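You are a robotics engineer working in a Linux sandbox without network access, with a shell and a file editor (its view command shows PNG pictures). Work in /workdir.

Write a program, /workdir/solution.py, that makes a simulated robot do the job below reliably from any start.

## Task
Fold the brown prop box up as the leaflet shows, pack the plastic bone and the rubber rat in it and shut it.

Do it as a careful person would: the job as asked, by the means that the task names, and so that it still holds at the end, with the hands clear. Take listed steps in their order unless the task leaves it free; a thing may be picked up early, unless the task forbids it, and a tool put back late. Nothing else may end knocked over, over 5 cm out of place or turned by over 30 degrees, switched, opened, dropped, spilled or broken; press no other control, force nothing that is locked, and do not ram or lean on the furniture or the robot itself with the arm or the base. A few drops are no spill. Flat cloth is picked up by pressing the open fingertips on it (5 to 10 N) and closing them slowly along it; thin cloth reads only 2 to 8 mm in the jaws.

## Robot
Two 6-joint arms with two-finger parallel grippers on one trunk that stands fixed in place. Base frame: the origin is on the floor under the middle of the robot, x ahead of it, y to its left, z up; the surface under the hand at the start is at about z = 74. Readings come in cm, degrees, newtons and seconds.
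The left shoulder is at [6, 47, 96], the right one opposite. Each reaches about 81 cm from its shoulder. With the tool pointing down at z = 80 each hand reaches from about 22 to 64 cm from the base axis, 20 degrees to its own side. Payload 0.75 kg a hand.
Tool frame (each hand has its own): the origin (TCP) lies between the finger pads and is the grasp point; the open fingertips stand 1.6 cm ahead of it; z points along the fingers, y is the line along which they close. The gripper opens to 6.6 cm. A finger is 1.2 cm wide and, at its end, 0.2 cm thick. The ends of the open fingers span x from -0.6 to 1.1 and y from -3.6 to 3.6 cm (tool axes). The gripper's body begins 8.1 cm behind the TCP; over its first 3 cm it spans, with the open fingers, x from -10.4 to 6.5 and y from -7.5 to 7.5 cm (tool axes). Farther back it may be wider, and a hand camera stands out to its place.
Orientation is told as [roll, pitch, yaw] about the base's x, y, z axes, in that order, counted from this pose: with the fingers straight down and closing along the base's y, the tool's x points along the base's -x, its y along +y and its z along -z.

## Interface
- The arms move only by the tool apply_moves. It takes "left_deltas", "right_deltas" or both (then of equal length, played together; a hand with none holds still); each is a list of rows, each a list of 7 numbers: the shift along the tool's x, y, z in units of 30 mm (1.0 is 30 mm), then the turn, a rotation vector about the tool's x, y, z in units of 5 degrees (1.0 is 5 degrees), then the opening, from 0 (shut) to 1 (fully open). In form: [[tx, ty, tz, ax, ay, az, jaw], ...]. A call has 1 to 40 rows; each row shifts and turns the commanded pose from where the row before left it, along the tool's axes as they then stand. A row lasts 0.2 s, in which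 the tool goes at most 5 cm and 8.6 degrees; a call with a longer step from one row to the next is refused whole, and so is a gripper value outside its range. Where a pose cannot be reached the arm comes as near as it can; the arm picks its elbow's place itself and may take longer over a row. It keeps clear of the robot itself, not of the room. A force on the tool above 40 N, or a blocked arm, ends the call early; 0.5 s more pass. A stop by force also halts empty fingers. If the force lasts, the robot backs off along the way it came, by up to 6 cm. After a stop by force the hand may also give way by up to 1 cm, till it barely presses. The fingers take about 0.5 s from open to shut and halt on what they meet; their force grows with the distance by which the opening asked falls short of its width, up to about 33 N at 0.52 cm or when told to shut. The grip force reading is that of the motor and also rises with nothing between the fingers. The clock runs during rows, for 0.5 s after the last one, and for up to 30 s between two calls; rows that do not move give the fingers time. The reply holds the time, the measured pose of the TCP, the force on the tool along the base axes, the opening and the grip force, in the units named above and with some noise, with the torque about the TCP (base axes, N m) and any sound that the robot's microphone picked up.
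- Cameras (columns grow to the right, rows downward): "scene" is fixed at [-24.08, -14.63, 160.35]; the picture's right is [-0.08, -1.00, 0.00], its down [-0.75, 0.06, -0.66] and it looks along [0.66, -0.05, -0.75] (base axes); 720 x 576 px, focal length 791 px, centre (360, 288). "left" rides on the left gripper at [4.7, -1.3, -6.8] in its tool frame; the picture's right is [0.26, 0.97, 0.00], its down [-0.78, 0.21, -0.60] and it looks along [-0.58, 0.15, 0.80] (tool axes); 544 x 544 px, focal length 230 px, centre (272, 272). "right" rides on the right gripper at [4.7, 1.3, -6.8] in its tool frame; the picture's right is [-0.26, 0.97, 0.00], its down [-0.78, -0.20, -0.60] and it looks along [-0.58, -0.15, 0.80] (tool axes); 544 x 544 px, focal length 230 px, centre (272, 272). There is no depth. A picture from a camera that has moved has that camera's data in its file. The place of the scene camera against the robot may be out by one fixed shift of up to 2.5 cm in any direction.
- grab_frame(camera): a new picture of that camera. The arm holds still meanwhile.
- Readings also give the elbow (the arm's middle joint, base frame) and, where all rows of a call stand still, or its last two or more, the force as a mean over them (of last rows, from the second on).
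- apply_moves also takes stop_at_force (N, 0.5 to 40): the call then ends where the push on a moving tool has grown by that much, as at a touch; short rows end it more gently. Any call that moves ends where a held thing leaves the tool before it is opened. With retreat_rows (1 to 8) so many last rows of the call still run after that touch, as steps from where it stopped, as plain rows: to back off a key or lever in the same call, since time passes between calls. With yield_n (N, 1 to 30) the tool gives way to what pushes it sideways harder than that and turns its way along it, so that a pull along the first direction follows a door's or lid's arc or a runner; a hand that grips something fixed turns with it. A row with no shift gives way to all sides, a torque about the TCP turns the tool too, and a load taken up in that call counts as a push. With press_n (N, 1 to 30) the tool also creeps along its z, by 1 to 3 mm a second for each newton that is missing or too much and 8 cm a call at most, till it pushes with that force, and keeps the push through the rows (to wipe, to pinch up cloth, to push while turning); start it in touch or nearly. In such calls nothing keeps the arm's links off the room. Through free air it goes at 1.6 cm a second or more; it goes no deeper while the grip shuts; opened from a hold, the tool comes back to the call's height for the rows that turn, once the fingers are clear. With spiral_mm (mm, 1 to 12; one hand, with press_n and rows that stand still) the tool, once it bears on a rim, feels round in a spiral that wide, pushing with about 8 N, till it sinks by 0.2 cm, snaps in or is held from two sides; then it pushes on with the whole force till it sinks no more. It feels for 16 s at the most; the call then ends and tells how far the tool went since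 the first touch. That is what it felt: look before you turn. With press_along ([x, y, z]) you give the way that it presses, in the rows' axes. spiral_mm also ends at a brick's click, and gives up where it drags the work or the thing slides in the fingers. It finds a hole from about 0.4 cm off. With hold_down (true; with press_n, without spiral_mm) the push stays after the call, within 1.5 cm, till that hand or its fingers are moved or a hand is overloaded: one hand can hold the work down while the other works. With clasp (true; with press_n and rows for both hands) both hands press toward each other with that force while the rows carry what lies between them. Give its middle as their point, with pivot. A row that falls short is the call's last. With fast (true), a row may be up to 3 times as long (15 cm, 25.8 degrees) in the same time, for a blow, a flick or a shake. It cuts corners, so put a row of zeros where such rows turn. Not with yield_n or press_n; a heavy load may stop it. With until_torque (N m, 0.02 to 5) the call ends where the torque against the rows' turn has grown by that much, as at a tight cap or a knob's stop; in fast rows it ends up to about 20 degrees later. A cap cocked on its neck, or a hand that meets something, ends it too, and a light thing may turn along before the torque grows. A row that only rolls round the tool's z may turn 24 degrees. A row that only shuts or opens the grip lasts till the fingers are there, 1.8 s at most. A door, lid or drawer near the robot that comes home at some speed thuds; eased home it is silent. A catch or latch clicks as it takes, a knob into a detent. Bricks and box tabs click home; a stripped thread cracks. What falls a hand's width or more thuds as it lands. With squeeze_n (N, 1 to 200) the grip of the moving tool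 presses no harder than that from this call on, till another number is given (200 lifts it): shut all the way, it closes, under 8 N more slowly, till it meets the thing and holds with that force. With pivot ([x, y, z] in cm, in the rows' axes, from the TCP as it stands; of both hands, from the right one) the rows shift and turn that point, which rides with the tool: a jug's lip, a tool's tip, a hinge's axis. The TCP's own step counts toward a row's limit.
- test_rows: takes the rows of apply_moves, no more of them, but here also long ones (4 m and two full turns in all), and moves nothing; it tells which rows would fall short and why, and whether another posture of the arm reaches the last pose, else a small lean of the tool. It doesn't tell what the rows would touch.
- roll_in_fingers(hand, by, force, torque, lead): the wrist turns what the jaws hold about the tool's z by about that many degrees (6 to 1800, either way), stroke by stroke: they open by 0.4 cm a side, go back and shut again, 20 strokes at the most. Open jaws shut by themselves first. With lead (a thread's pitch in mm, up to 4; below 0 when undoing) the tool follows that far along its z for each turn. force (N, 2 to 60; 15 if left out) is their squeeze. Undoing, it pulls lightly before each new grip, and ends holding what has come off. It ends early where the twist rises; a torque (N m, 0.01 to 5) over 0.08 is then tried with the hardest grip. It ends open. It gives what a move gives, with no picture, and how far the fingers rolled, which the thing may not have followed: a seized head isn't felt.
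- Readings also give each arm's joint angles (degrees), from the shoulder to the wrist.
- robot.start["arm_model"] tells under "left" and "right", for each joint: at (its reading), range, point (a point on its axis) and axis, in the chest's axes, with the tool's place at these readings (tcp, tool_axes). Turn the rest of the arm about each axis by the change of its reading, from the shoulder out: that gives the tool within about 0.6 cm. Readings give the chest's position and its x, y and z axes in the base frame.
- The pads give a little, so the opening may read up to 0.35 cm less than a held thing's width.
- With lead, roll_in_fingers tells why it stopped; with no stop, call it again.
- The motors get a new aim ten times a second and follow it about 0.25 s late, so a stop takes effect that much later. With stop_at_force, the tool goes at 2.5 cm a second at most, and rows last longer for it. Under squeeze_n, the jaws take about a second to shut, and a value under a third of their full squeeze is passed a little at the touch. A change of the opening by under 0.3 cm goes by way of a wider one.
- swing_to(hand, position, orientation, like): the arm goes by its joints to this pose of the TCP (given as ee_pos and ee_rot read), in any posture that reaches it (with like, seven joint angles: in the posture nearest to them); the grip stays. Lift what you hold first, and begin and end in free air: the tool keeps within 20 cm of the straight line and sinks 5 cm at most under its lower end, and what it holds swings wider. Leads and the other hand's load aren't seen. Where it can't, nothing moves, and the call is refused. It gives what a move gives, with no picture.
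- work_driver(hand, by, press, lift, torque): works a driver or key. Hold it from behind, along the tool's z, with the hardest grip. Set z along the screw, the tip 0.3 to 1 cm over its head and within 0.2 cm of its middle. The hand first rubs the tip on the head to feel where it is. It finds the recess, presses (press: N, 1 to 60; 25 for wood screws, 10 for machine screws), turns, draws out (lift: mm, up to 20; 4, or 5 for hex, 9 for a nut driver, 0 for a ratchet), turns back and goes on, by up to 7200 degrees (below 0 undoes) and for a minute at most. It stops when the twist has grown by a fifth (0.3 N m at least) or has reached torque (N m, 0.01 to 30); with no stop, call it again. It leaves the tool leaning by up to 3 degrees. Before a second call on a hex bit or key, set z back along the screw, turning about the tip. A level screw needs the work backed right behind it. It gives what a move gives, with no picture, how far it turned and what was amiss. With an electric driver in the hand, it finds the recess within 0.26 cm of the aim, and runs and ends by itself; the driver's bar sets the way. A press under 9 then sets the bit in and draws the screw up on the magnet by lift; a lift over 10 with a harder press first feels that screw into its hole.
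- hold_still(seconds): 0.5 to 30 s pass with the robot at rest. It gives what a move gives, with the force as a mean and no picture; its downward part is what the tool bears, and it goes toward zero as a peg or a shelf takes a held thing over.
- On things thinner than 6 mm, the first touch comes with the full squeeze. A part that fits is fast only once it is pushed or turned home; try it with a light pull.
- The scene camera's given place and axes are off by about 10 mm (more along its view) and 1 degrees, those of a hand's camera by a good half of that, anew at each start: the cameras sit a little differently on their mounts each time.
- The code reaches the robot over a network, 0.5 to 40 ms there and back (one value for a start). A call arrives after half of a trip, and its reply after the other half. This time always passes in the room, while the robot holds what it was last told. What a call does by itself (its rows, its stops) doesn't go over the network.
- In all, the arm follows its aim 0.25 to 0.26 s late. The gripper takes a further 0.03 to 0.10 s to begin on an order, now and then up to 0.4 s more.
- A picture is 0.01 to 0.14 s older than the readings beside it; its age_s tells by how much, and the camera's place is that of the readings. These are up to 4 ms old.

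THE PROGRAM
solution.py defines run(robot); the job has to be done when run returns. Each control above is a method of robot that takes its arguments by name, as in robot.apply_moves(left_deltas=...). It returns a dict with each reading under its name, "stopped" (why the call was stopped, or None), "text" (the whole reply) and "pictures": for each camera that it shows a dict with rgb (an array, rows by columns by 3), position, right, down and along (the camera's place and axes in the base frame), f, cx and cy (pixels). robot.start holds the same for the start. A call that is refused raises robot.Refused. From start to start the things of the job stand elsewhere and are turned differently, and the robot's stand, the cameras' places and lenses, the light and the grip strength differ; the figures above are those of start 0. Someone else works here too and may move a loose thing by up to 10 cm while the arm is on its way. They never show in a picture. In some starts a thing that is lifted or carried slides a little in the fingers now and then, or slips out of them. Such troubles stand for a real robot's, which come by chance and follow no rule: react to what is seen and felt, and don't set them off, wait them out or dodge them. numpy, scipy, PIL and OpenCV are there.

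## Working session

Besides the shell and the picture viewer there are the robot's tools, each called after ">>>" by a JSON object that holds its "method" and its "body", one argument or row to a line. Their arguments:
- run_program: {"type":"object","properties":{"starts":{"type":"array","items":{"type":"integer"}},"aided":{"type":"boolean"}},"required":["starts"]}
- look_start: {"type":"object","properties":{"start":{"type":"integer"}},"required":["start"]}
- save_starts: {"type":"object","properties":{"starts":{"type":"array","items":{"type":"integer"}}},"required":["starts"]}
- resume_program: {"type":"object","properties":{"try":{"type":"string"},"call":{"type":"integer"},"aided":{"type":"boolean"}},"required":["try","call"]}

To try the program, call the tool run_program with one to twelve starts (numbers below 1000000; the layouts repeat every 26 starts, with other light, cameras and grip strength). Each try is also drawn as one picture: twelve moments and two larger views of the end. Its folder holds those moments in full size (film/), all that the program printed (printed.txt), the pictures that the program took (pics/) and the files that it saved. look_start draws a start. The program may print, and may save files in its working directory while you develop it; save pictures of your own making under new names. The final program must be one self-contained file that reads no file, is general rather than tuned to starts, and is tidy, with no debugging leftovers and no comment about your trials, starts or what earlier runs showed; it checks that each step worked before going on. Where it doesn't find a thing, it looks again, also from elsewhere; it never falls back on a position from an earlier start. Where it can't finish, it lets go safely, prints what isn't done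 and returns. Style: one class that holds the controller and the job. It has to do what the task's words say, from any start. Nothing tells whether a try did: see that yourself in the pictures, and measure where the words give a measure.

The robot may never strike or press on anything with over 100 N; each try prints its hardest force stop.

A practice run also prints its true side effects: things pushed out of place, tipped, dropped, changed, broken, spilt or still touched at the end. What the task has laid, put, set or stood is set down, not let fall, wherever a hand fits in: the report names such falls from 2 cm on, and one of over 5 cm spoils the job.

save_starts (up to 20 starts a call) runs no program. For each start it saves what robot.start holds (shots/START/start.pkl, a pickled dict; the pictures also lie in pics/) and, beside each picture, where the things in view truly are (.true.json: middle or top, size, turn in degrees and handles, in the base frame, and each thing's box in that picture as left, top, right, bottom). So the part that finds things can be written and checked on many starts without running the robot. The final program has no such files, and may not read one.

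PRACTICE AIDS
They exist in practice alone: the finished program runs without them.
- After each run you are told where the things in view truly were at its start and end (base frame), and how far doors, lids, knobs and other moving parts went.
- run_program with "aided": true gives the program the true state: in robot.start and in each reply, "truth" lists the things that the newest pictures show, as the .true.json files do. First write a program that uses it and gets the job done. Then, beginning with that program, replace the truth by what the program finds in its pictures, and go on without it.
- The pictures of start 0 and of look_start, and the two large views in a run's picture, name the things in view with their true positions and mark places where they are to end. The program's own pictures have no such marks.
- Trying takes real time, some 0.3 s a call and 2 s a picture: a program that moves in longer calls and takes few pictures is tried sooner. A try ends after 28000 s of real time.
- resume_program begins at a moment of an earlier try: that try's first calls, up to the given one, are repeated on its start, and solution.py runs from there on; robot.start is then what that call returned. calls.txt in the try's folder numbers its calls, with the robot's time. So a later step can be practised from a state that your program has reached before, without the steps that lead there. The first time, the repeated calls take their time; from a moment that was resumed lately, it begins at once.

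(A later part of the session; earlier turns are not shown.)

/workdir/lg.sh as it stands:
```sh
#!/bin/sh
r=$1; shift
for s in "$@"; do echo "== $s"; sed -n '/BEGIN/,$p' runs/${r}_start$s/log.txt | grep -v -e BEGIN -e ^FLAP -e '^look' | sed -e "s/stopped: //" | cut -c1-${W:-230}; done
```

>>> {"method": "resume_program", "body": {
  "try": "034_start15",
  "call": 329,
  "aided": true
}}

```text
start 15: the program ran to its end; ended at 1076 s after 24 calls; force stops 1, the hardest at 54 N; side effects: prop box is still touched; prop box inner is still touched; picture: runs/035_start15/film.png
truly, at the start (base frame, cm): brown prop box middle [40.5, -20.6, 74.1], turned 171.0 degrees; plastic bone middle [35.2, 7.5, 75.2], turned -18.0 degrees; brown prop box inside top [40.4, -20.7, 74.3], turned 171.0 degrees; rubber rat middle [54.8, 8.9, 75.3], turned -136.0 degrees; brown prop box right side middle [30.0, -18.8, 74.1], turned to 0.0 degrees (shut 90.0, open 0.0); brown prop box right front ear middle [31.8, -7.7, 74.1], turned to -0.0 degrees (shut 90.0, open 0.0); brown prop box front wall middle [42.3, -9.6, 74.1], turned to -0.0 degrees (shut 90.0, open 0.0); brown prop box wall top middle [42.7, -6.8, 74.1], turned to -0.0 degrees (shut 90.0, open 0.0); brown prop box right back ear middle [28.2, -29.8, 74.1], turned to 0.0 degrees (shut 90.0, open 0.0); brown prop box inner wall middle [43.2, -4.1, 74.1], turned to 0.0 degrees (shut 90.0, open 0.0); brown prop box back wall middle [38.6, -31.5, 74.1], turned to -0.0 degrees (shut 90.0, open 0.0); brown prop box left side middle [50.9, -22.3, 74.1], turned to 0.0 degrees (shut 90.0, open 0.0); brown prop box left front ear middle [52.8, -11.2, 74.1], turned to -0.0 degrees (shut 90.0, open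 0.0); brown prop box left back ear middle [49.1, -33.2, 74.1], turned to 0.0 degrees (shut 90.0, open 0.0); brown prop box right lid wing middle [27.4, -40.8, 74.1], turned to 0.0 degrees (shut 90.0, open 0.0); brown prop box lid middle [36.9, -42.0, 74.1], turned to 0.0 degrees (shut 90.0, open 0.0)
truly, at the end (base frame, cm): brown prop box middle [37.6, -1.1, 74.1], turned -172.0 degrees; plastic bone middle [55.0, -14.5, 75.2], turned -92.0 degrees; rubber rat middle [54.8, 8.9, 75.3], turned -136.0 degrees; brown prop box front wall middle [36.3, 7.5, 76.6], turned to 89.4 degrees (shut 90.0, open 0.0); brown prop box inner wall middle [36.5, 6.3, 77.2], turned to 118.3 degrees (shut 90.0, open 0.0); brown prop box wall top middle [36.3, 7.3, 79.3], turned to 44.2 degrees (shut 90.0, open 0.0); brown prop box left side middle [45.7, 0.1, 76.6], turned to 89.1 degrees (shut 90.0, open 0.0); brown prop box right side middle [29.5, -2.3, 76.6], turned to 89.3 degrees (shut 90.0, open 0.0); brown prop box left back ear middle [44.3, -9.1, 76.6], turned to 77.6 degrees (shut 90.0, open 0.0); brown prop box right back ear middle [33.4, -10.8, 76.6], turned to 76.5 degrees (shut 90.0, open 0.0); brown prop box back wall middle [39.2, -12.1, 74.2], turned to 0.1 degrees (shut 90.0, open 0.0); brown prop box lid middle [40.7, -22.6, 74.2], turned to -0.1 degrees (shut 90.0, open 0.0); brown prop box left lid wing middle [50.2, -21.5, 74.2], turned to 0.2 degrees (shut 90.0, open 0.0); brown prop box lid flap middle [42.2, -32.6, 74.2], turned to 0.1 degrees (shut 90.0, open 0.0); brown prop box right lid wing middle [31.2, -24.3, 74.2], turned to 0.1 degrees (shut 90.0, open 0.0)
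truly, parts that move: brown prop box right side turns from 90 (shut) to 0 (open) degrees: 0 at the start, 0 to 89.5 on the way, 89.3 at the end; brown prop box right front ear turns from 90 (shut) to 0 (open) degrees: -0 at the start, -0 to -0 on the way, -0 at the end; brown prop box front wall turns from 90 (shut) to 0 (open) degrees: -0 at the start, -0 to 90.6 on the way, 89.4 at the end; brown prop box wall top turns from 90 (shut) to 0 (open) degrees: -0 at the start, -0 to 59.8 on the way, 44.2 at the end; brown prop box right back ear turns from 90 (shut) to 0 (open) degrees: 0 at the start, 0 to 76.6 on the way, 76.5 at the end; brown prop box inner wall turns from 90 (shut) to 0 (open) degrees: 0 at the start, 0 to 127.1 on the way, 118.3 at the end; brown prop box back wall turns from 90 (shut) to 0 (open) degrees: -0 at the start, -1.6 to 0.1 on the way, 0.1 at the end; brown prop box left side turns from 90 (shut) to 0 (open) degrees: 0 at the start, 0 to 89.5 on the way, 89.1 at the end
```

```bash
cd /workdir; W=200 ./lg.sh 035 15;  ls runs/035_start15/pics | grep png
```

```text
== 15
#330 light l (4.0,8.2,1.8) e(0.0,-0.1,0.6) F(-9,11,1) w1.1 | rs=90 rfe=90 fw=90 wt=51 rbe=76 iw=123 ls=89 lfe=90 lbe=78 B(0.3,0.2)-1 
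    F(-9,11,1)g6 w1.14 90.5 51.1 123.0 89.4 89.5
2.008366615093228
#332 near r (-5.0,8.5,7.2) e(0.4,0.7,0.8) F(-6,-10,7) w0.0 |  B(0.3,0.2)-1 right OUT: row 2 (row 2: the arm can't take that pose from this posture; short by 0.8 cm a
#333 press3 r (-4.7,8.4,5.5) e(0.3,0.0,0.1) F(-9,-9,12) w0.0 |  B(0.4,0.2)-1 
    F(-6,9,-1)g6 w1.12 90.5 51.5 122.7 89.4 89.5
#335 press14 r (-4.7,8.4,5.5) e(0.3,0.0,0.0) F(-5,-5,18) w0.0 |  B(0.4,0.2)-1 
    F(-6,9,0)g6 w1.09 90.5 53.2 121.9 89.4 89.5
#337 press22 r (-4.7,8.3,5.4) e(0.3,-0.1,0.0) F(-4,-3,22) w0.0 | wt=59 iw=120 B(0.4,0.2)-1 
    F(-1,2,1)g4 w0.93 90.5 59.0 119.5 89.5 89.5
#339 press28 r (-4.6,8.3,5.4) e(0.3,-0.1,0.0) F(-3,-3,26) w0.0 |  B(0.4,0.2)-1 
    F(0,2,1)g4 w0.91 90.5 59.3 119.5 89.5 89.5
#341 press34 r (-4.6,8.2,5.4) e(0.4,-0.1,0.0) F(1,0,26) w0.0 |  B(0.4,0.2)-1 
    F(-1,1,1)g4 w0.93 90.5 59.2 119.4 89.5 89.5
#343 press40 r (-4.6,8.2,5.4) e(0.4,-0.1,0.0) F(0,-2,28) w0.0 |  B(0.4,0.2)-1 
    F(4,-7,4)g6 w0.9 90.5 59.4 119.7 89.5 89.5
#345 press46 r (-5.0,8.5,5.4) e(0.0,0.2,-0.1) F(0,2,-1) w0.8 |  B(0.6,0.2)-1 stopped in row 4 (right): F at 54 N 
    F(5,-8,0)g6 w0.9 90.5 59.8 119.6 89.5 89.5
#348 up r (-7.2,3.8,16.5) e(0.3,-0.2,0.2) F(9,12,-6) w0.0 |  B(0.6,0.2)-1 
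    F(3,-7,-1)g6 w0.9 90.5 59.8 119.5 89.4 89.5
#350  r (-16.2,-38.2,26.8) e(-0.1,-0.2,-0.3) F(11,1,3) w0.0 |  B(0.5,0.2)-1 
#351 open l (3.9,8.9,0.1) e(-0.1,0.5,-0.9) F(-3,5,9) w3.9 | wt=44 B(0.5,0.5)-1 
    F(-3,5,9)g0 w3.94 89.4 44.2 118.3 89.1 89.3
rs=89 rfe=90 fw=89 wt=44 rbe=76 iw=118 ls=89 lfe=90 lbe=78 B(0.5,0.5)-1
391_scene.png
393_left.png
396_left.png
398_left.png
400_left.png
402_left.png
404_left.png
406_left.png
408_left.png
409_right.png
411_left.png
414_left.png
415_scene.png
```

```bash
cd /workdir; ls; ls dev; ls runs | tail -8; wc -l dev/*.py; cat mk.sh lg.sh
```

```text
__pycache__
dev
fake.py
geo.py
leaf.py
lg.sh
maps.py
mk.sh
outline.py
pics
r1.py
r2.py
r3.py
r4.py
rec.py
rep.py
runs
shots
solution.py
start0
t1.py
t10.py
t11.py
t12.py
t13.py
t14.py
t15.py
t2.py
t3.py
t4.py
t5.py
t6.py
t7.py
t8.py
t9.py
v
e1.py
e10.py
e11.py
e12.py
e13.py
e14.py
e15.py
e16.py
e17.py
e18.py
e19.py
e2.py
e20.py
e21.py
e22.py
e3.py
e4.py
e5.py
e6.py
e7.py
e8.py
e9.py
est0.py
fit0.py
lib0.py
lib1.py
lib2.py
model.py
ops.py
ops2.py
ops3.py
ops4.py
ops5.py
ops6.py
ops7.py
ops8.py
ops9.py
028_start15
029_start15
030_start15
031_start15
032_start15
033_start15
034_start15
035_start15
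   18 dev/e1.py
   36 dev/e10.py
   19 dev/e11.py
   17 dev/e12.py
   41 dev/e13.py
   27 dev/e14.py
   18 dev/e15.py
    7 dev/e16.py
    7 dev/e17.py
   11 dev/e18.py
    9 dev/e19.py
   13 dev/e2.py
   13 dev/e20.py
    6 dev/e21.py
   17 dev/e22.py
   21 dev/e3.py
   22 dev/e4.py
   27 dev/e5.py
   29 dev/e6.py
   27 dev/e7.py
   37 dev/e8.py
    8 dev/e9.py
   82 dev/est0.py
   71 dev/fit0.py
   48 dev/lib0.py
   86 dev/lib1.py
  111 dev/lib2.py
   43 dev/model.py
   59 dev/ops.py
   21 dev/ops2.py
   73 dev/ops3.py
   42 dev/ops4.py
   57 dev/ops5.py
   36 dev/ops6.py
   46 dev/ops7.py
   46 dev/ops8.py
   50 dev/ops9.py
 1301 total
#!/bin/sh
cat dev/lib1.py dev/model.py dev/fit0.py dev/est0.py dev/lib2.py dev/ops.py "$@" | grep -v '^from model' > solution.py
#!/bin/sh
r=$1; shift
for s in "$@"; do echo "== $s"; sed -n '/BEGIN/,$p' runs/${r}_start$s/log.txt | grep -v -e BEGIN -e ^FLAP -e '^look' | sed -e "s/stopped: //" | cut -c1-${W:-230}; done
```

```bash
cd /workdir; cat dev/lib1.py dev/model.py dev/lib2.py
```

```text
import numpy as np, pickle, time, cv2, os
from scipy.spatial.transform import Rotation as Rot
np.set_printoptions(precision=2,suppress=True,linewidth=170)
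R0=np.diag([-1.,1,-1]); CT=np.array([[0,0,1],[0,1,0],[-1,0,0.]])
def rot(rpy): return Rot.from_euler('xyz',rpy,degrees=True).as_matrix()@R0
def rpy(R): return Rot.from_matrix(R@R0).as_euler('xyz',degrees=True)
def RV(v): return cv2.Rodrigues(np.radians(np.array(v,float)))[0]
def VR(R): return np.degrees(Rot.from_matrix(R).as_rotvec())
def A(*a): return np.array(a,float)
def unit(v): v=np.array(v,float); return v/np.linalg.norm(v)
def RX(a): return RV([a,0,0])
def RY(a): return RV([0,a,0])
def RZ(a): return RV([0,0,a])
SG={'left':-1,'right':1}; L1,L2,L3,EL=30.59,30.0,19.97,78.69
LIM=np.array([[-175,175],[-104,70],[2,178],[-175,175],[-105,126],[-175,175.]])
def shoulder(h): return A(6,-47*SG[h],96.01)
def fk(h,q):
    Ra=RZ(q[0]); e=shoulder(h)+L1*(Ra@RY(q[1]-EL))[:,0]; Rf=Ra@RY(q[1]+q[2]-90); w=e+L2*Rf[:,0]
    R4=Rf@RX(q[3]); R5=R4@RY(q[4]); R=R5@RX(q[5])@CT
    return w+L3*R[:,2],R,np.array([[0,0,1],Ra[:,1],Ra[:,1],Rf[:,0],R4[:,1],R5[:,0]]),np.array([shoulder(h),shoulder(h),e,w,w,w])
def ik(h,p,R,near=None):
    d=p-L3*R[:,2]-shoulder(h); r=np.linalg.norm(d)
    if r>L1+L2-.02: return None
    el=np.degrees(np.arcsin(d[2]/r)+np.arccos((L1**2+r*r-L2**2)/(2*L1*r))); bend=np.degrees(np.arccos((r*r-L1**2-L2**2)/(2*L1*L2)))
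    q=A(np.degrees(np.arctan2(d[1],d[0])),EL-el,bend+90-EL,0,0,0)
    M=(RZ(q[0])@RY(q[1]+q[2]-90)).T@R@CT.T
    q[3:]=np.degrees([np.arctan2(M[1,0],-M[2,0]),np.arccos(np.clip(M[0,0],-1,1)),np.arctan2(M[0,1],M[0,2])])
    if near is not None:
        alt=q*[1,1,1,1,-1,1]+[0,0,0,180,0,180]
        c=[near+(x-near+180)%360-180 for x in (q,alt)]
        q=min(c,key=lambda x:abs(x-near).sum())
    return q
def margin(q): return -99 if q is None else min((q-LIM[:,0]).min(),(LIM[:,1]-q).min())
def readq(h,r):
    s=SG[h]; q=np.array(r[h+'_joint angles'])[[0,1,3,4,5,6]]*[s,1,1,s,1,s]
    k=ik(h,np.array(r[h+'_ee_pos']),rot(r[h+'_ee_rot']),q)
    return q if k is None or abs(k-q).max()>3 else k
STD=('clock','ee_pos','ee_rot','force','torque','grip_width','grip_force','joint angles','elbow','chest position','chest axes','mean force')
class Bot:
    def __init__(s,robot):
        s.r=robot; s.last=robot.start; s.log=[]; s.T={}; s.out=open('log.txt','w'); s.calls=0
        s.q={h:readq(h,s.last) for h in SG}
        s.cmd={h:s.meas(h) for h in SG}
        s.jaw={h:min(1,s.last[h+'_grip_width']/6.59) for h in SG}
        s.note(robot.start)
    def say(s,*a): print(*a,file=s.out,flush=True)
    def note(s,r):
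        for t in r.get('truth',[]): s.T[t['name'].replace('brown prop box ','')]=t
    def meas(s,h): return np.array(s.last[h+'_ee_pos']),rot(s.last[h+'_ee_rot'])
    def rows(s,h,wps,jaw,step,rstep):
        p0,Ra=s.cmd[h]; rows=[]
        for p,R in wps:
            p=np.array(p,float); rv=VR(Ra.T@R)
            n=int(max(1,np.ceil(np.linalg.norm(p-p0)/step-1e-6),np.ceil(np.linalg.norm(rv)/rstep-1e-6)))
            for i in range(n):
                rows.append([float(x) for x in list(Ra.T@(p-p0)/n/3)+list(rv/n/5)+[jaw]])
                Ra=Ra@RV(rv/n)
                q=ik(h,p0+(p-p0)*(i+1)/n,Ra,s.q[h])
                if margin(q)<1: s.say('UNREACHABLE',h,p,q)
                else: s.q[h]=q
            p0=p;Ra=R
        s.cmd[h]=(p0,Ra)
        return rows
    def path(s,h,wps,jaw=None,step=3,rstep=8,quiet=False,**kw):
        if jaw is not None: s.jaw[h]=jaw
        rows=s.rows(h,wps,s.jaw[h],step,rstep)
        for i in range(0,len(rows),40):
            r=s.r.apply_moves(**{h+'_deltas':rows[i:i+40]},**kw); s.last=r; s.note(r); s.calls+=1
            if r['stopped']: break
        p,R=s.meas(h)
        extra=[l for l in r['text'].split('\n') if l.split(':')[0].replace('left_','').replace('right_','') not in STD and 'allow a turn' not in l]
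        if not quiet or extra: s.say(f"#{s.calls} {r['clock']:.1f}",h[0],'cmd',s.cmd[h][0],'err',p-s.cmd[h][0],VR(R@s.cmd[h][1].T).round(1),'F',r[h+'_force'],extra or '')
        if r['stopped'] or 'out of reach' in r['text']: s.cmd[h]=(p,R); s.q[h]=readq(h,r)
        return r
    def go(s,h,p,R=None,**kw): return s.path(h,[(p,s.cmd[h][1] if R is None else R)],**kw)
    def travel(s,h,p,R,zmin=None,**kw):
        q0=s.q[h]; q1=ik(h,p,R); n=int(abs(q1-q0).max()/5)+1
        wps=[fk(h,q0+(q1-q0)*(i+1)/n)[:2] for i in range(n)]
        return s.path(h,wps,**kw)
    def pic(s,cam,tag=''):
        r=s.r.grab_frame(camera=cam); s.note(r); s.calls+=1
        s.log.append(dict(tag=tag,cam=cam,pic=r['pictures'][cam],read={k:v for k,v in s.last.items() if k not in('pictures','text','truth')},truth=dict(s.T),cmd=dict(s.cmd)))
        return r['pictures'][cam]
    def save(s): pickle.dump(s.log,open('log.pkl','wb'))
    def frame(s):
        b=s.T['brown prop box']; return A(*b['centre'][:2],74),RZ(b['yaw']+180)
import numpy as np, cv2
from scipy.spatial.transform import Rotation as Rot
def RV(v): return Rot.from_rotvec(np.radians(v)).as_matrix()
def VR(R): return np.degrees(Rot.from_matrix(R).as_rotvec())
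def A(*a): return np.array(a,float)
def mirror(p): return [(-x,y) for x,y in p][::-1]
SIDE=[(8.15,-8.32),(13.05,-8.32),(13.05,8.33),(8.15,8.33)]
FEAR=[(8.42,8.33),(12.92,8.33),(12.92,11.9),(11.9,14.28),(8.42,14.28)]
BEAR=[(8.42,-8.32),(8.42,-14.0),(11.9,-14.0),(12.92,-12.0),(12.92,-8.32)]
WING=[(7.7,-14.3),(7.7,-29.3),(11.68,-27.75),(11.68,-18.85),(10.25,-16.5),(8.75,-14.9)]
PANELS={
 'base':(None,None,None,[(-8.15,-8.65),(8.15,-8.65),(8.15,8.67),(-8.15,8.67)]),
 'left side':('base',(8.15,0),(0,-1),SIDE),
 'right side':('base',(-8.15,0),(0,1),mirror(SIDE)),
 'left front ear':('left side',(0,8.33),(1,0),FEAR),
 'right front ear':('right side',(0,8.33),(1,0),mirror(FEAR)),
 'left back ear':('left side',(0,-8.32),(-1,0),BEAR),
 'right back ear':('right side',(0,-8.32),(-1,0),mirror(BEAR)),
 'front wall':('base',(0,8.67),(1,0),[(-8.15,8.67),(8.15,8.67),(8.15,13.56),(-8.15,13.56)]),
 'wall top':('front wall',(0,13.56),(1,0),[(-7.85,13.56),(7.85,13.56),(7.85,14.24),(-7.85,14.24)]),
 'inner wall':('wall top',(0,14.24),(1,0),[(-7.85,14.24),(7.85,14.24),(7.66,18.82),(6.1,18.82),(6.1,19.1),(2.85,19.1),(2.85,18.82),(-2.85,18.82),(-2.85,19.1),(-6.1,19.1),(-6.1,18.82),(-7.66,18.82)]),
 'back wall':('base',(0,-8.65),(-1,0),[(-8.15,-13.55),(8.15,-13.55),(8.15,-8.65),(-8.15,-8.65)]),
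 'lid':('back wall',(0,-13.55),(-1,0),[(-7.7,-29.84),(7.7,-29.84),(7.7,-13.55),(-7.7,-13.55)]),
 'left lid wing':('lid',(7.7,0),(0,-1),WING),
 'right lid wing':('lid',(-7.7,0),(0,1),mirror(WING)),
 'lid flap':('lid',(0,-29.84),(-1,0),[(-5.95,-33.95),(5.95,-33.95),(6.96,-29.84),(-6.96,-29.84)]),
}
def panel_frames(ang):
    T={'base':(np.eye(3),A(0,0,0.15))}
    for n,(par,piv,ax,_) in PANELS.items():
        if par:
            R,t=T[par]; Q=RV(A(*ax,0)*ang.get(n,0)); p=A(*piv,0)
            T[n]=(R@Q,t+R@(p-Q@p))
    return T
def draw(rgb,Rc,c,o,F,ang,f=230.1,cx=272,cy=272,col=(0,255,0),s=1):
    T=panel_frames(ang)
    for n,(par,piv,ax,poly) in PANELS.items():
        R,t=T[n]; P=np.array([(x,y,.15) for x,y in poly]); P=np.concatenate([np.linspace(P[i],P[(i+1)%len(P)],12) for i in range(len(P))])
        Q=((P@R.T+t)@F.T+o-c)@Rc.T
        ok=Q[:,2]>1; uv=((Q[:,:2]/np.maximum(Q[:,2:],1)*f+[cx,cy])*s-.5)
        for i in range(len(P)-1):
            if ok[i] and ok[i+1]: cv2.line(rgb,tuple((uv[i]*16).astype(int).tolist()),tuple((uv[i+1]*16).astype(int).tolist()),col,1,cv2.LINE_AA,4)
    return rgb
def V(v,d=1): return '('+','.join(f'{x+0:.{d}f}' for x in np.round(v,d)+0.)+')'
KJ=A(1.4,4.2,5,.8,1.2,.17); FR=A(.15,1.14,.4,.15,.28,.17)
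def grav(h,q):
    p,R,ax,pt=fk(h,q); up=unit(pt[2]-pt[1]); n=np.cross
    return sum(m*.0981*ax[1]@n(c-pt[1],[0,0,-1]) for m,c in [(0.8,pt[1]+up*21),(0.32,(pt[2]+pt[3])/2),(0.41,pt[3]-ax[3]*4),(0.72,p-R[:,2]*11.5)])
class Way:
    def __init__(s,p,R=None,F=(0,0,0),jaw=None,pt=None,n=None): s.p,s.R,s.F,s.jaw,s.pt,s.n=A(*p),R,A(*F),jaw,pt,n
class Ctl(Cal):
    def __init__(s,robot):
        super().__init__(robot)
        s.sg={h:np.zeros(6) for h in SG}; s.F={h:np.zeros(3) for h in SG}; s.pt={h:TIP for h in SG}; s.rec=[]; s.cap=39; s.low=1
    def aimed(s,h,q,sg,F):
        p,R,ax,pt=fk(h,q); g=grav(h,q)-6.5
        fr=FR+[0,.1*g,0,0,0,0]
        if F.any():
            F0=np.linalg.solve(np.hstack([np.cross(ax,(p-pt)/100),ax]),sg*fr*KJ)[:3]
            ks=np.arange(1,.6,-.04); nn=np.linalg.norm(F0+ks[:,None]*F,axis=1); k=ks[np.argmax(nn<max(s.cap,nn.min()+1.5))]; F=F*k; s.low=min(s.low,k)
        return q+sg*fr-[0,.39+.22*g,.05,0,0,0]+np.cross(ax,(p+R@s.pt[h]-pt)/100)@F/KJ
    def row(s,h,q,sg,F,jaw):
        p,R=fk(h,s.aimed(h,q,sg,F))[:2]; p0,Ra=s.cmd[h]; d=Ra.T@(p-p0); w=VR(Ra.T@R)
        k=min(1,4.8/max(np.linalg.norm(d),1e-9),8.4/max(np.linalg.norm(w),1e-9)); d,w=d*k,w*k
        s.cmd[h]=(p0+Ra@d,Ra@RV(w))
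        return [float(x) for x in (*d/3,*w/5,jaw)]
    def play(s,seq,learn=.5,tag='',pre=True,**kw):
        """seq: hand -> list of (q,F,jaw), equal lengths"""
        rows={h:[] for h in seq}
        for i in range(len(next(iter(seq.values())))):
            new={h:np.clip(s.sg[h]+(seq[h][i][0]-s.q[h])/.03,-1,1) for h in seq}
            if pre and any((abs(new[h]-s.sg[h])*FR).max()>.6 for h in seq):
                for h in seq: rows[h].append(s.row(h,s.q[h],new[h],s.F[h],s.jaw[h]))
            for h in seq:
                s.q[h],s.F[h],s.jaw[h]=seq[h][i]; s.sg[h]=new[h]
                rows[h].append(s.row(h,s.q[h],s.sg[h],s.F[h],s.jaw[h]))
        for h in seq: rows[h].append(s.row(h,s.q[h],s.sg[h],s.F[h],s.jaw[h]))
        for i in range(0,len(rows[h]),40):
            r=s.r.apply_moves(**{h+'_deltas':rows[h][i:i+40] for h in seq},**kw); s.last=r; s.note(r); s.calls+=1
            if r['stopped']: break
        extra=[l for l in r['text'].split('\n') if l.split(':')[0].replace('left_','').replace('right_','') not in STD and 'allow a turn' not in l and 'stops so far' not in l]
        out=''
        for h in seq:
            p,R=s.meas(h); pd,Rd=fk(h,s.q[h])[:2]; o,F=s.E.box()
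            e=p+R@s.pt[h]-pd-Rd@s.pt[h]
            out+=f" {h[0]} {V(s.where(h,s.pt[h]))} e{V(F.T@e)} F{V(F.T@r[h+'_force'],0)} w{r[h+'_grip_width']:.1f}"
            s.rec.append(dict(h=h,qc=ik(h,*s.cmd[h],s.q[h]),qm=readq(h,r),qd=s.q[h],sg=s.sg[h],F=r[h+'_force'],T=r[h+'_torque'],Fd=s.F[h],stop=r['stopped'],n=s.calls))
            if r['stopped'] or 'out of reach' in r['text']:
                s.cmd[h]=(p,R); s.q[h]=readq(h,r); s.F[h]=np.zeros(3); s.sg[h]=np.zeros(6)
            elif learn and (learn>.6 or not s.F[h].any()):
                s.cmd[h]=(s.cmd[h][0]+learn*(p-pd),RV(learn*VR(R@Rd.T))@s.cmd[h][1])
        extra=' '.join(extra).replace('stopped: ','').replace('the force on the tool passed its limit','F').replace(' hand','').replace('out of reach, approached as far as the arm can','OUT').split('(the readings')[0].split('; the commanded')[0]
        if tag!='-': s.say(f"#{s.calls} {tag}{out} |",s.angles(),extra[:90])
        elif extra: s.say(f"  !{s.calls}{out}",extra[:90])
        return r
    def solve(s,h,pb,Rb,pt,near):
        o,F=s.E.box(); R=F@Rb; p=o+F@A(*pb)-R@pt; x=s.E.x[s.E.sl(h)]; pm,Rm=p,R; q=near
        for i in range(3):
            q=ik(h,pm,Rm,near)
            if margin(q)<2: s.save(); raise RuntimeError(f'no reach {h} {pb} {q}')
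            if i==2: return q
            pt_,Rt=arm_true(h,q,x); pm=pm+p-pt_; Rm=R@Rt.T@Rm
    def planned(s,h):
        o,F=s.E.box(); p,R=arm_true(h,s.q[h],s.E.x[s.E.sl(h)]); return F.T@(p+R@s.pt[h]-o),F.T@R
    def mv(s,step=2,turn=5,**kw):
        plans={h:kw.pop(h) for h in SG if h in kw}; plans={h:(v if isinstance(v,list) else [v]) for h,v in plans.items()}
        seq={h:[] for h in plans}; Fb=s.E.box()[1]; cur={}
        for h in plans:
            if plans[h][0].pt is not None: s.pt[h]=plans[h][0].pt
            cur[h]=(*s.planned(h),s.F[h],s.jaw[h],s.q[h])
        for ws in zip(*plans.values()):
            n=1
            for h,w in zip(plans,ws):
                if w.R is None: w.R=cur[h][1]
                if w.jaw is None: w.jaw=cur[h][3]
                n=max(n,w.n or 1,np.linalg.norm(w.p-cur[h][0])/step,np.linalg.norm(VR(w.R@cur[h][1].T))/turn,np.linalg.norm(Fb@w.F-cur[h][2])/4)
            n=int(np.ceil(n-1e-3))
            for h,w in zip(plans,ws):
                p,R,F,j,q=cur[h]; rv=VR(w.R@R.T)
                for t in np.arange(1,n+1)/n:
                    q=s.solve(h,p+(w.p-p)*t,RV(rv*t)@R,s.pt[h],q); seq[h].append((q,F+(Fb@w.F-F)*t,j+(w.jaw-j)*t))
                cur[h]=(w.p,w.R,Fb@w.F,w.jaw,q)
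        return s.play(seq,**kw)
    def swing(s,jaw=None,**kw):
        qs={h:kw.pop(h) for h in SG if h in kw}
        for h,w in qs.items():
            if isinstance(w,Way):
                if w.pt is not None: s.pt[h]=w.pt
                if w.jaw is not None: s.jaw[h]=w.jaw
                qs[h]=s.solve(h,w.p,w.R,s.pt[h],None)
        n=int(max(max(abs(q-s.q[h]).max()/6,np.linalg.norm(fk(h,q)[0]-fk(h,s.q[h])[0])/3.5,np.linalg.norm(VR(fk(h,q)[1].T@fk(h,s.q[h])[1]))/6.5) for h,q in qs.items()))+1
        return s.play({h:[(s.q[h]+(q-s.q[h])*t,np.zeros(3),s.jaw[h] if jaw is None else jaw) for t in np.arange(1,n+1)/n] for h,q in qs.items()},pre=False,**kw)
    def travel(s,h,p,R,jaw=None): return s.swing(jaw=jaw,**{h:ik(h,p,R)})
    def ang(s,n): return s.T.get(n,{'now':0})['now']
    def wd(s,h): return s.last[h+'_grip_width']
    def shift(s):
        o,F=s.E.box(); return F.T@(A(*s.T['brown prop box']['centre'])-o)
    def angles(s,all=False):
        b=s.T['brown prop box']; o,F=s.E.box(); old=s.__dict__.setdefault('shown',{}); ch={n:t['now'] for n,t in s.T.items() if 'now' in t and abs(t['now']-(0 if all else old.get(n,0)))>2.5}; old.update(ch)
        return ' '.join(f"{''.join(w[0] for w in n.split())}={a:.0f}" for n,a in ch.items())+f" B{V((F.T@(A(*b['centre'])-o))[:2])}{(b['yaw']-s.E.x[-1])%360-180:.0f}"+(f" t{b['tilt']}" if b['tilt'] else '')
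    def save(s): pickle.dump(s.log,open('log.pkl','wb')); pickle.dump(s.rec,open('rec.pkl','wb'))
    def wait(s,t): s.last=s.r.hold_still(seconds=t); s.calls+=1; s.note(s.last); s.say(f'#{s.calls} wait',t,s.angles())
    def sync(s):
        t=s.T['brown prop box']; s.E.x[-3:-1]=t['centre'][:2]; d=(t['yaw']-s.E.x[-1])%360-180; s.E.x[-1]+=d if abs(d)>.9 else 0
    def store(s): pickle.dump({k:getattr(s,k) for k in 'E cmd q jaw T calls sg F pt'.split()}|dict(E=(s.E.x,s.E.P)),open(f'state{s.calls}.pkl','wb'))
    def load(s,f):
        d=pickle.load(open(f,'rb')); T={**d['T'],**s.T}; E=Est([0,0],0); E.x,E.P=d['E']; s.__dict__.update(d); s.E=E; s.T=T
PARK={'left':A(27,24,101),'right':A(28,-42,102)}
def begin(robot,n=5):
    b=Ctl(robot); b.start_est()
    for h,oth in (('left','right'),('right','left')):
        b.travel(oth,PARK[oth],rot([0,0,0])); b.calibrate(h,n)
    b.travel('right',PARK['right'],rot([0,0,0])); b.pic('scene'); b.store(); b.say('BEGIN')
    return b
```

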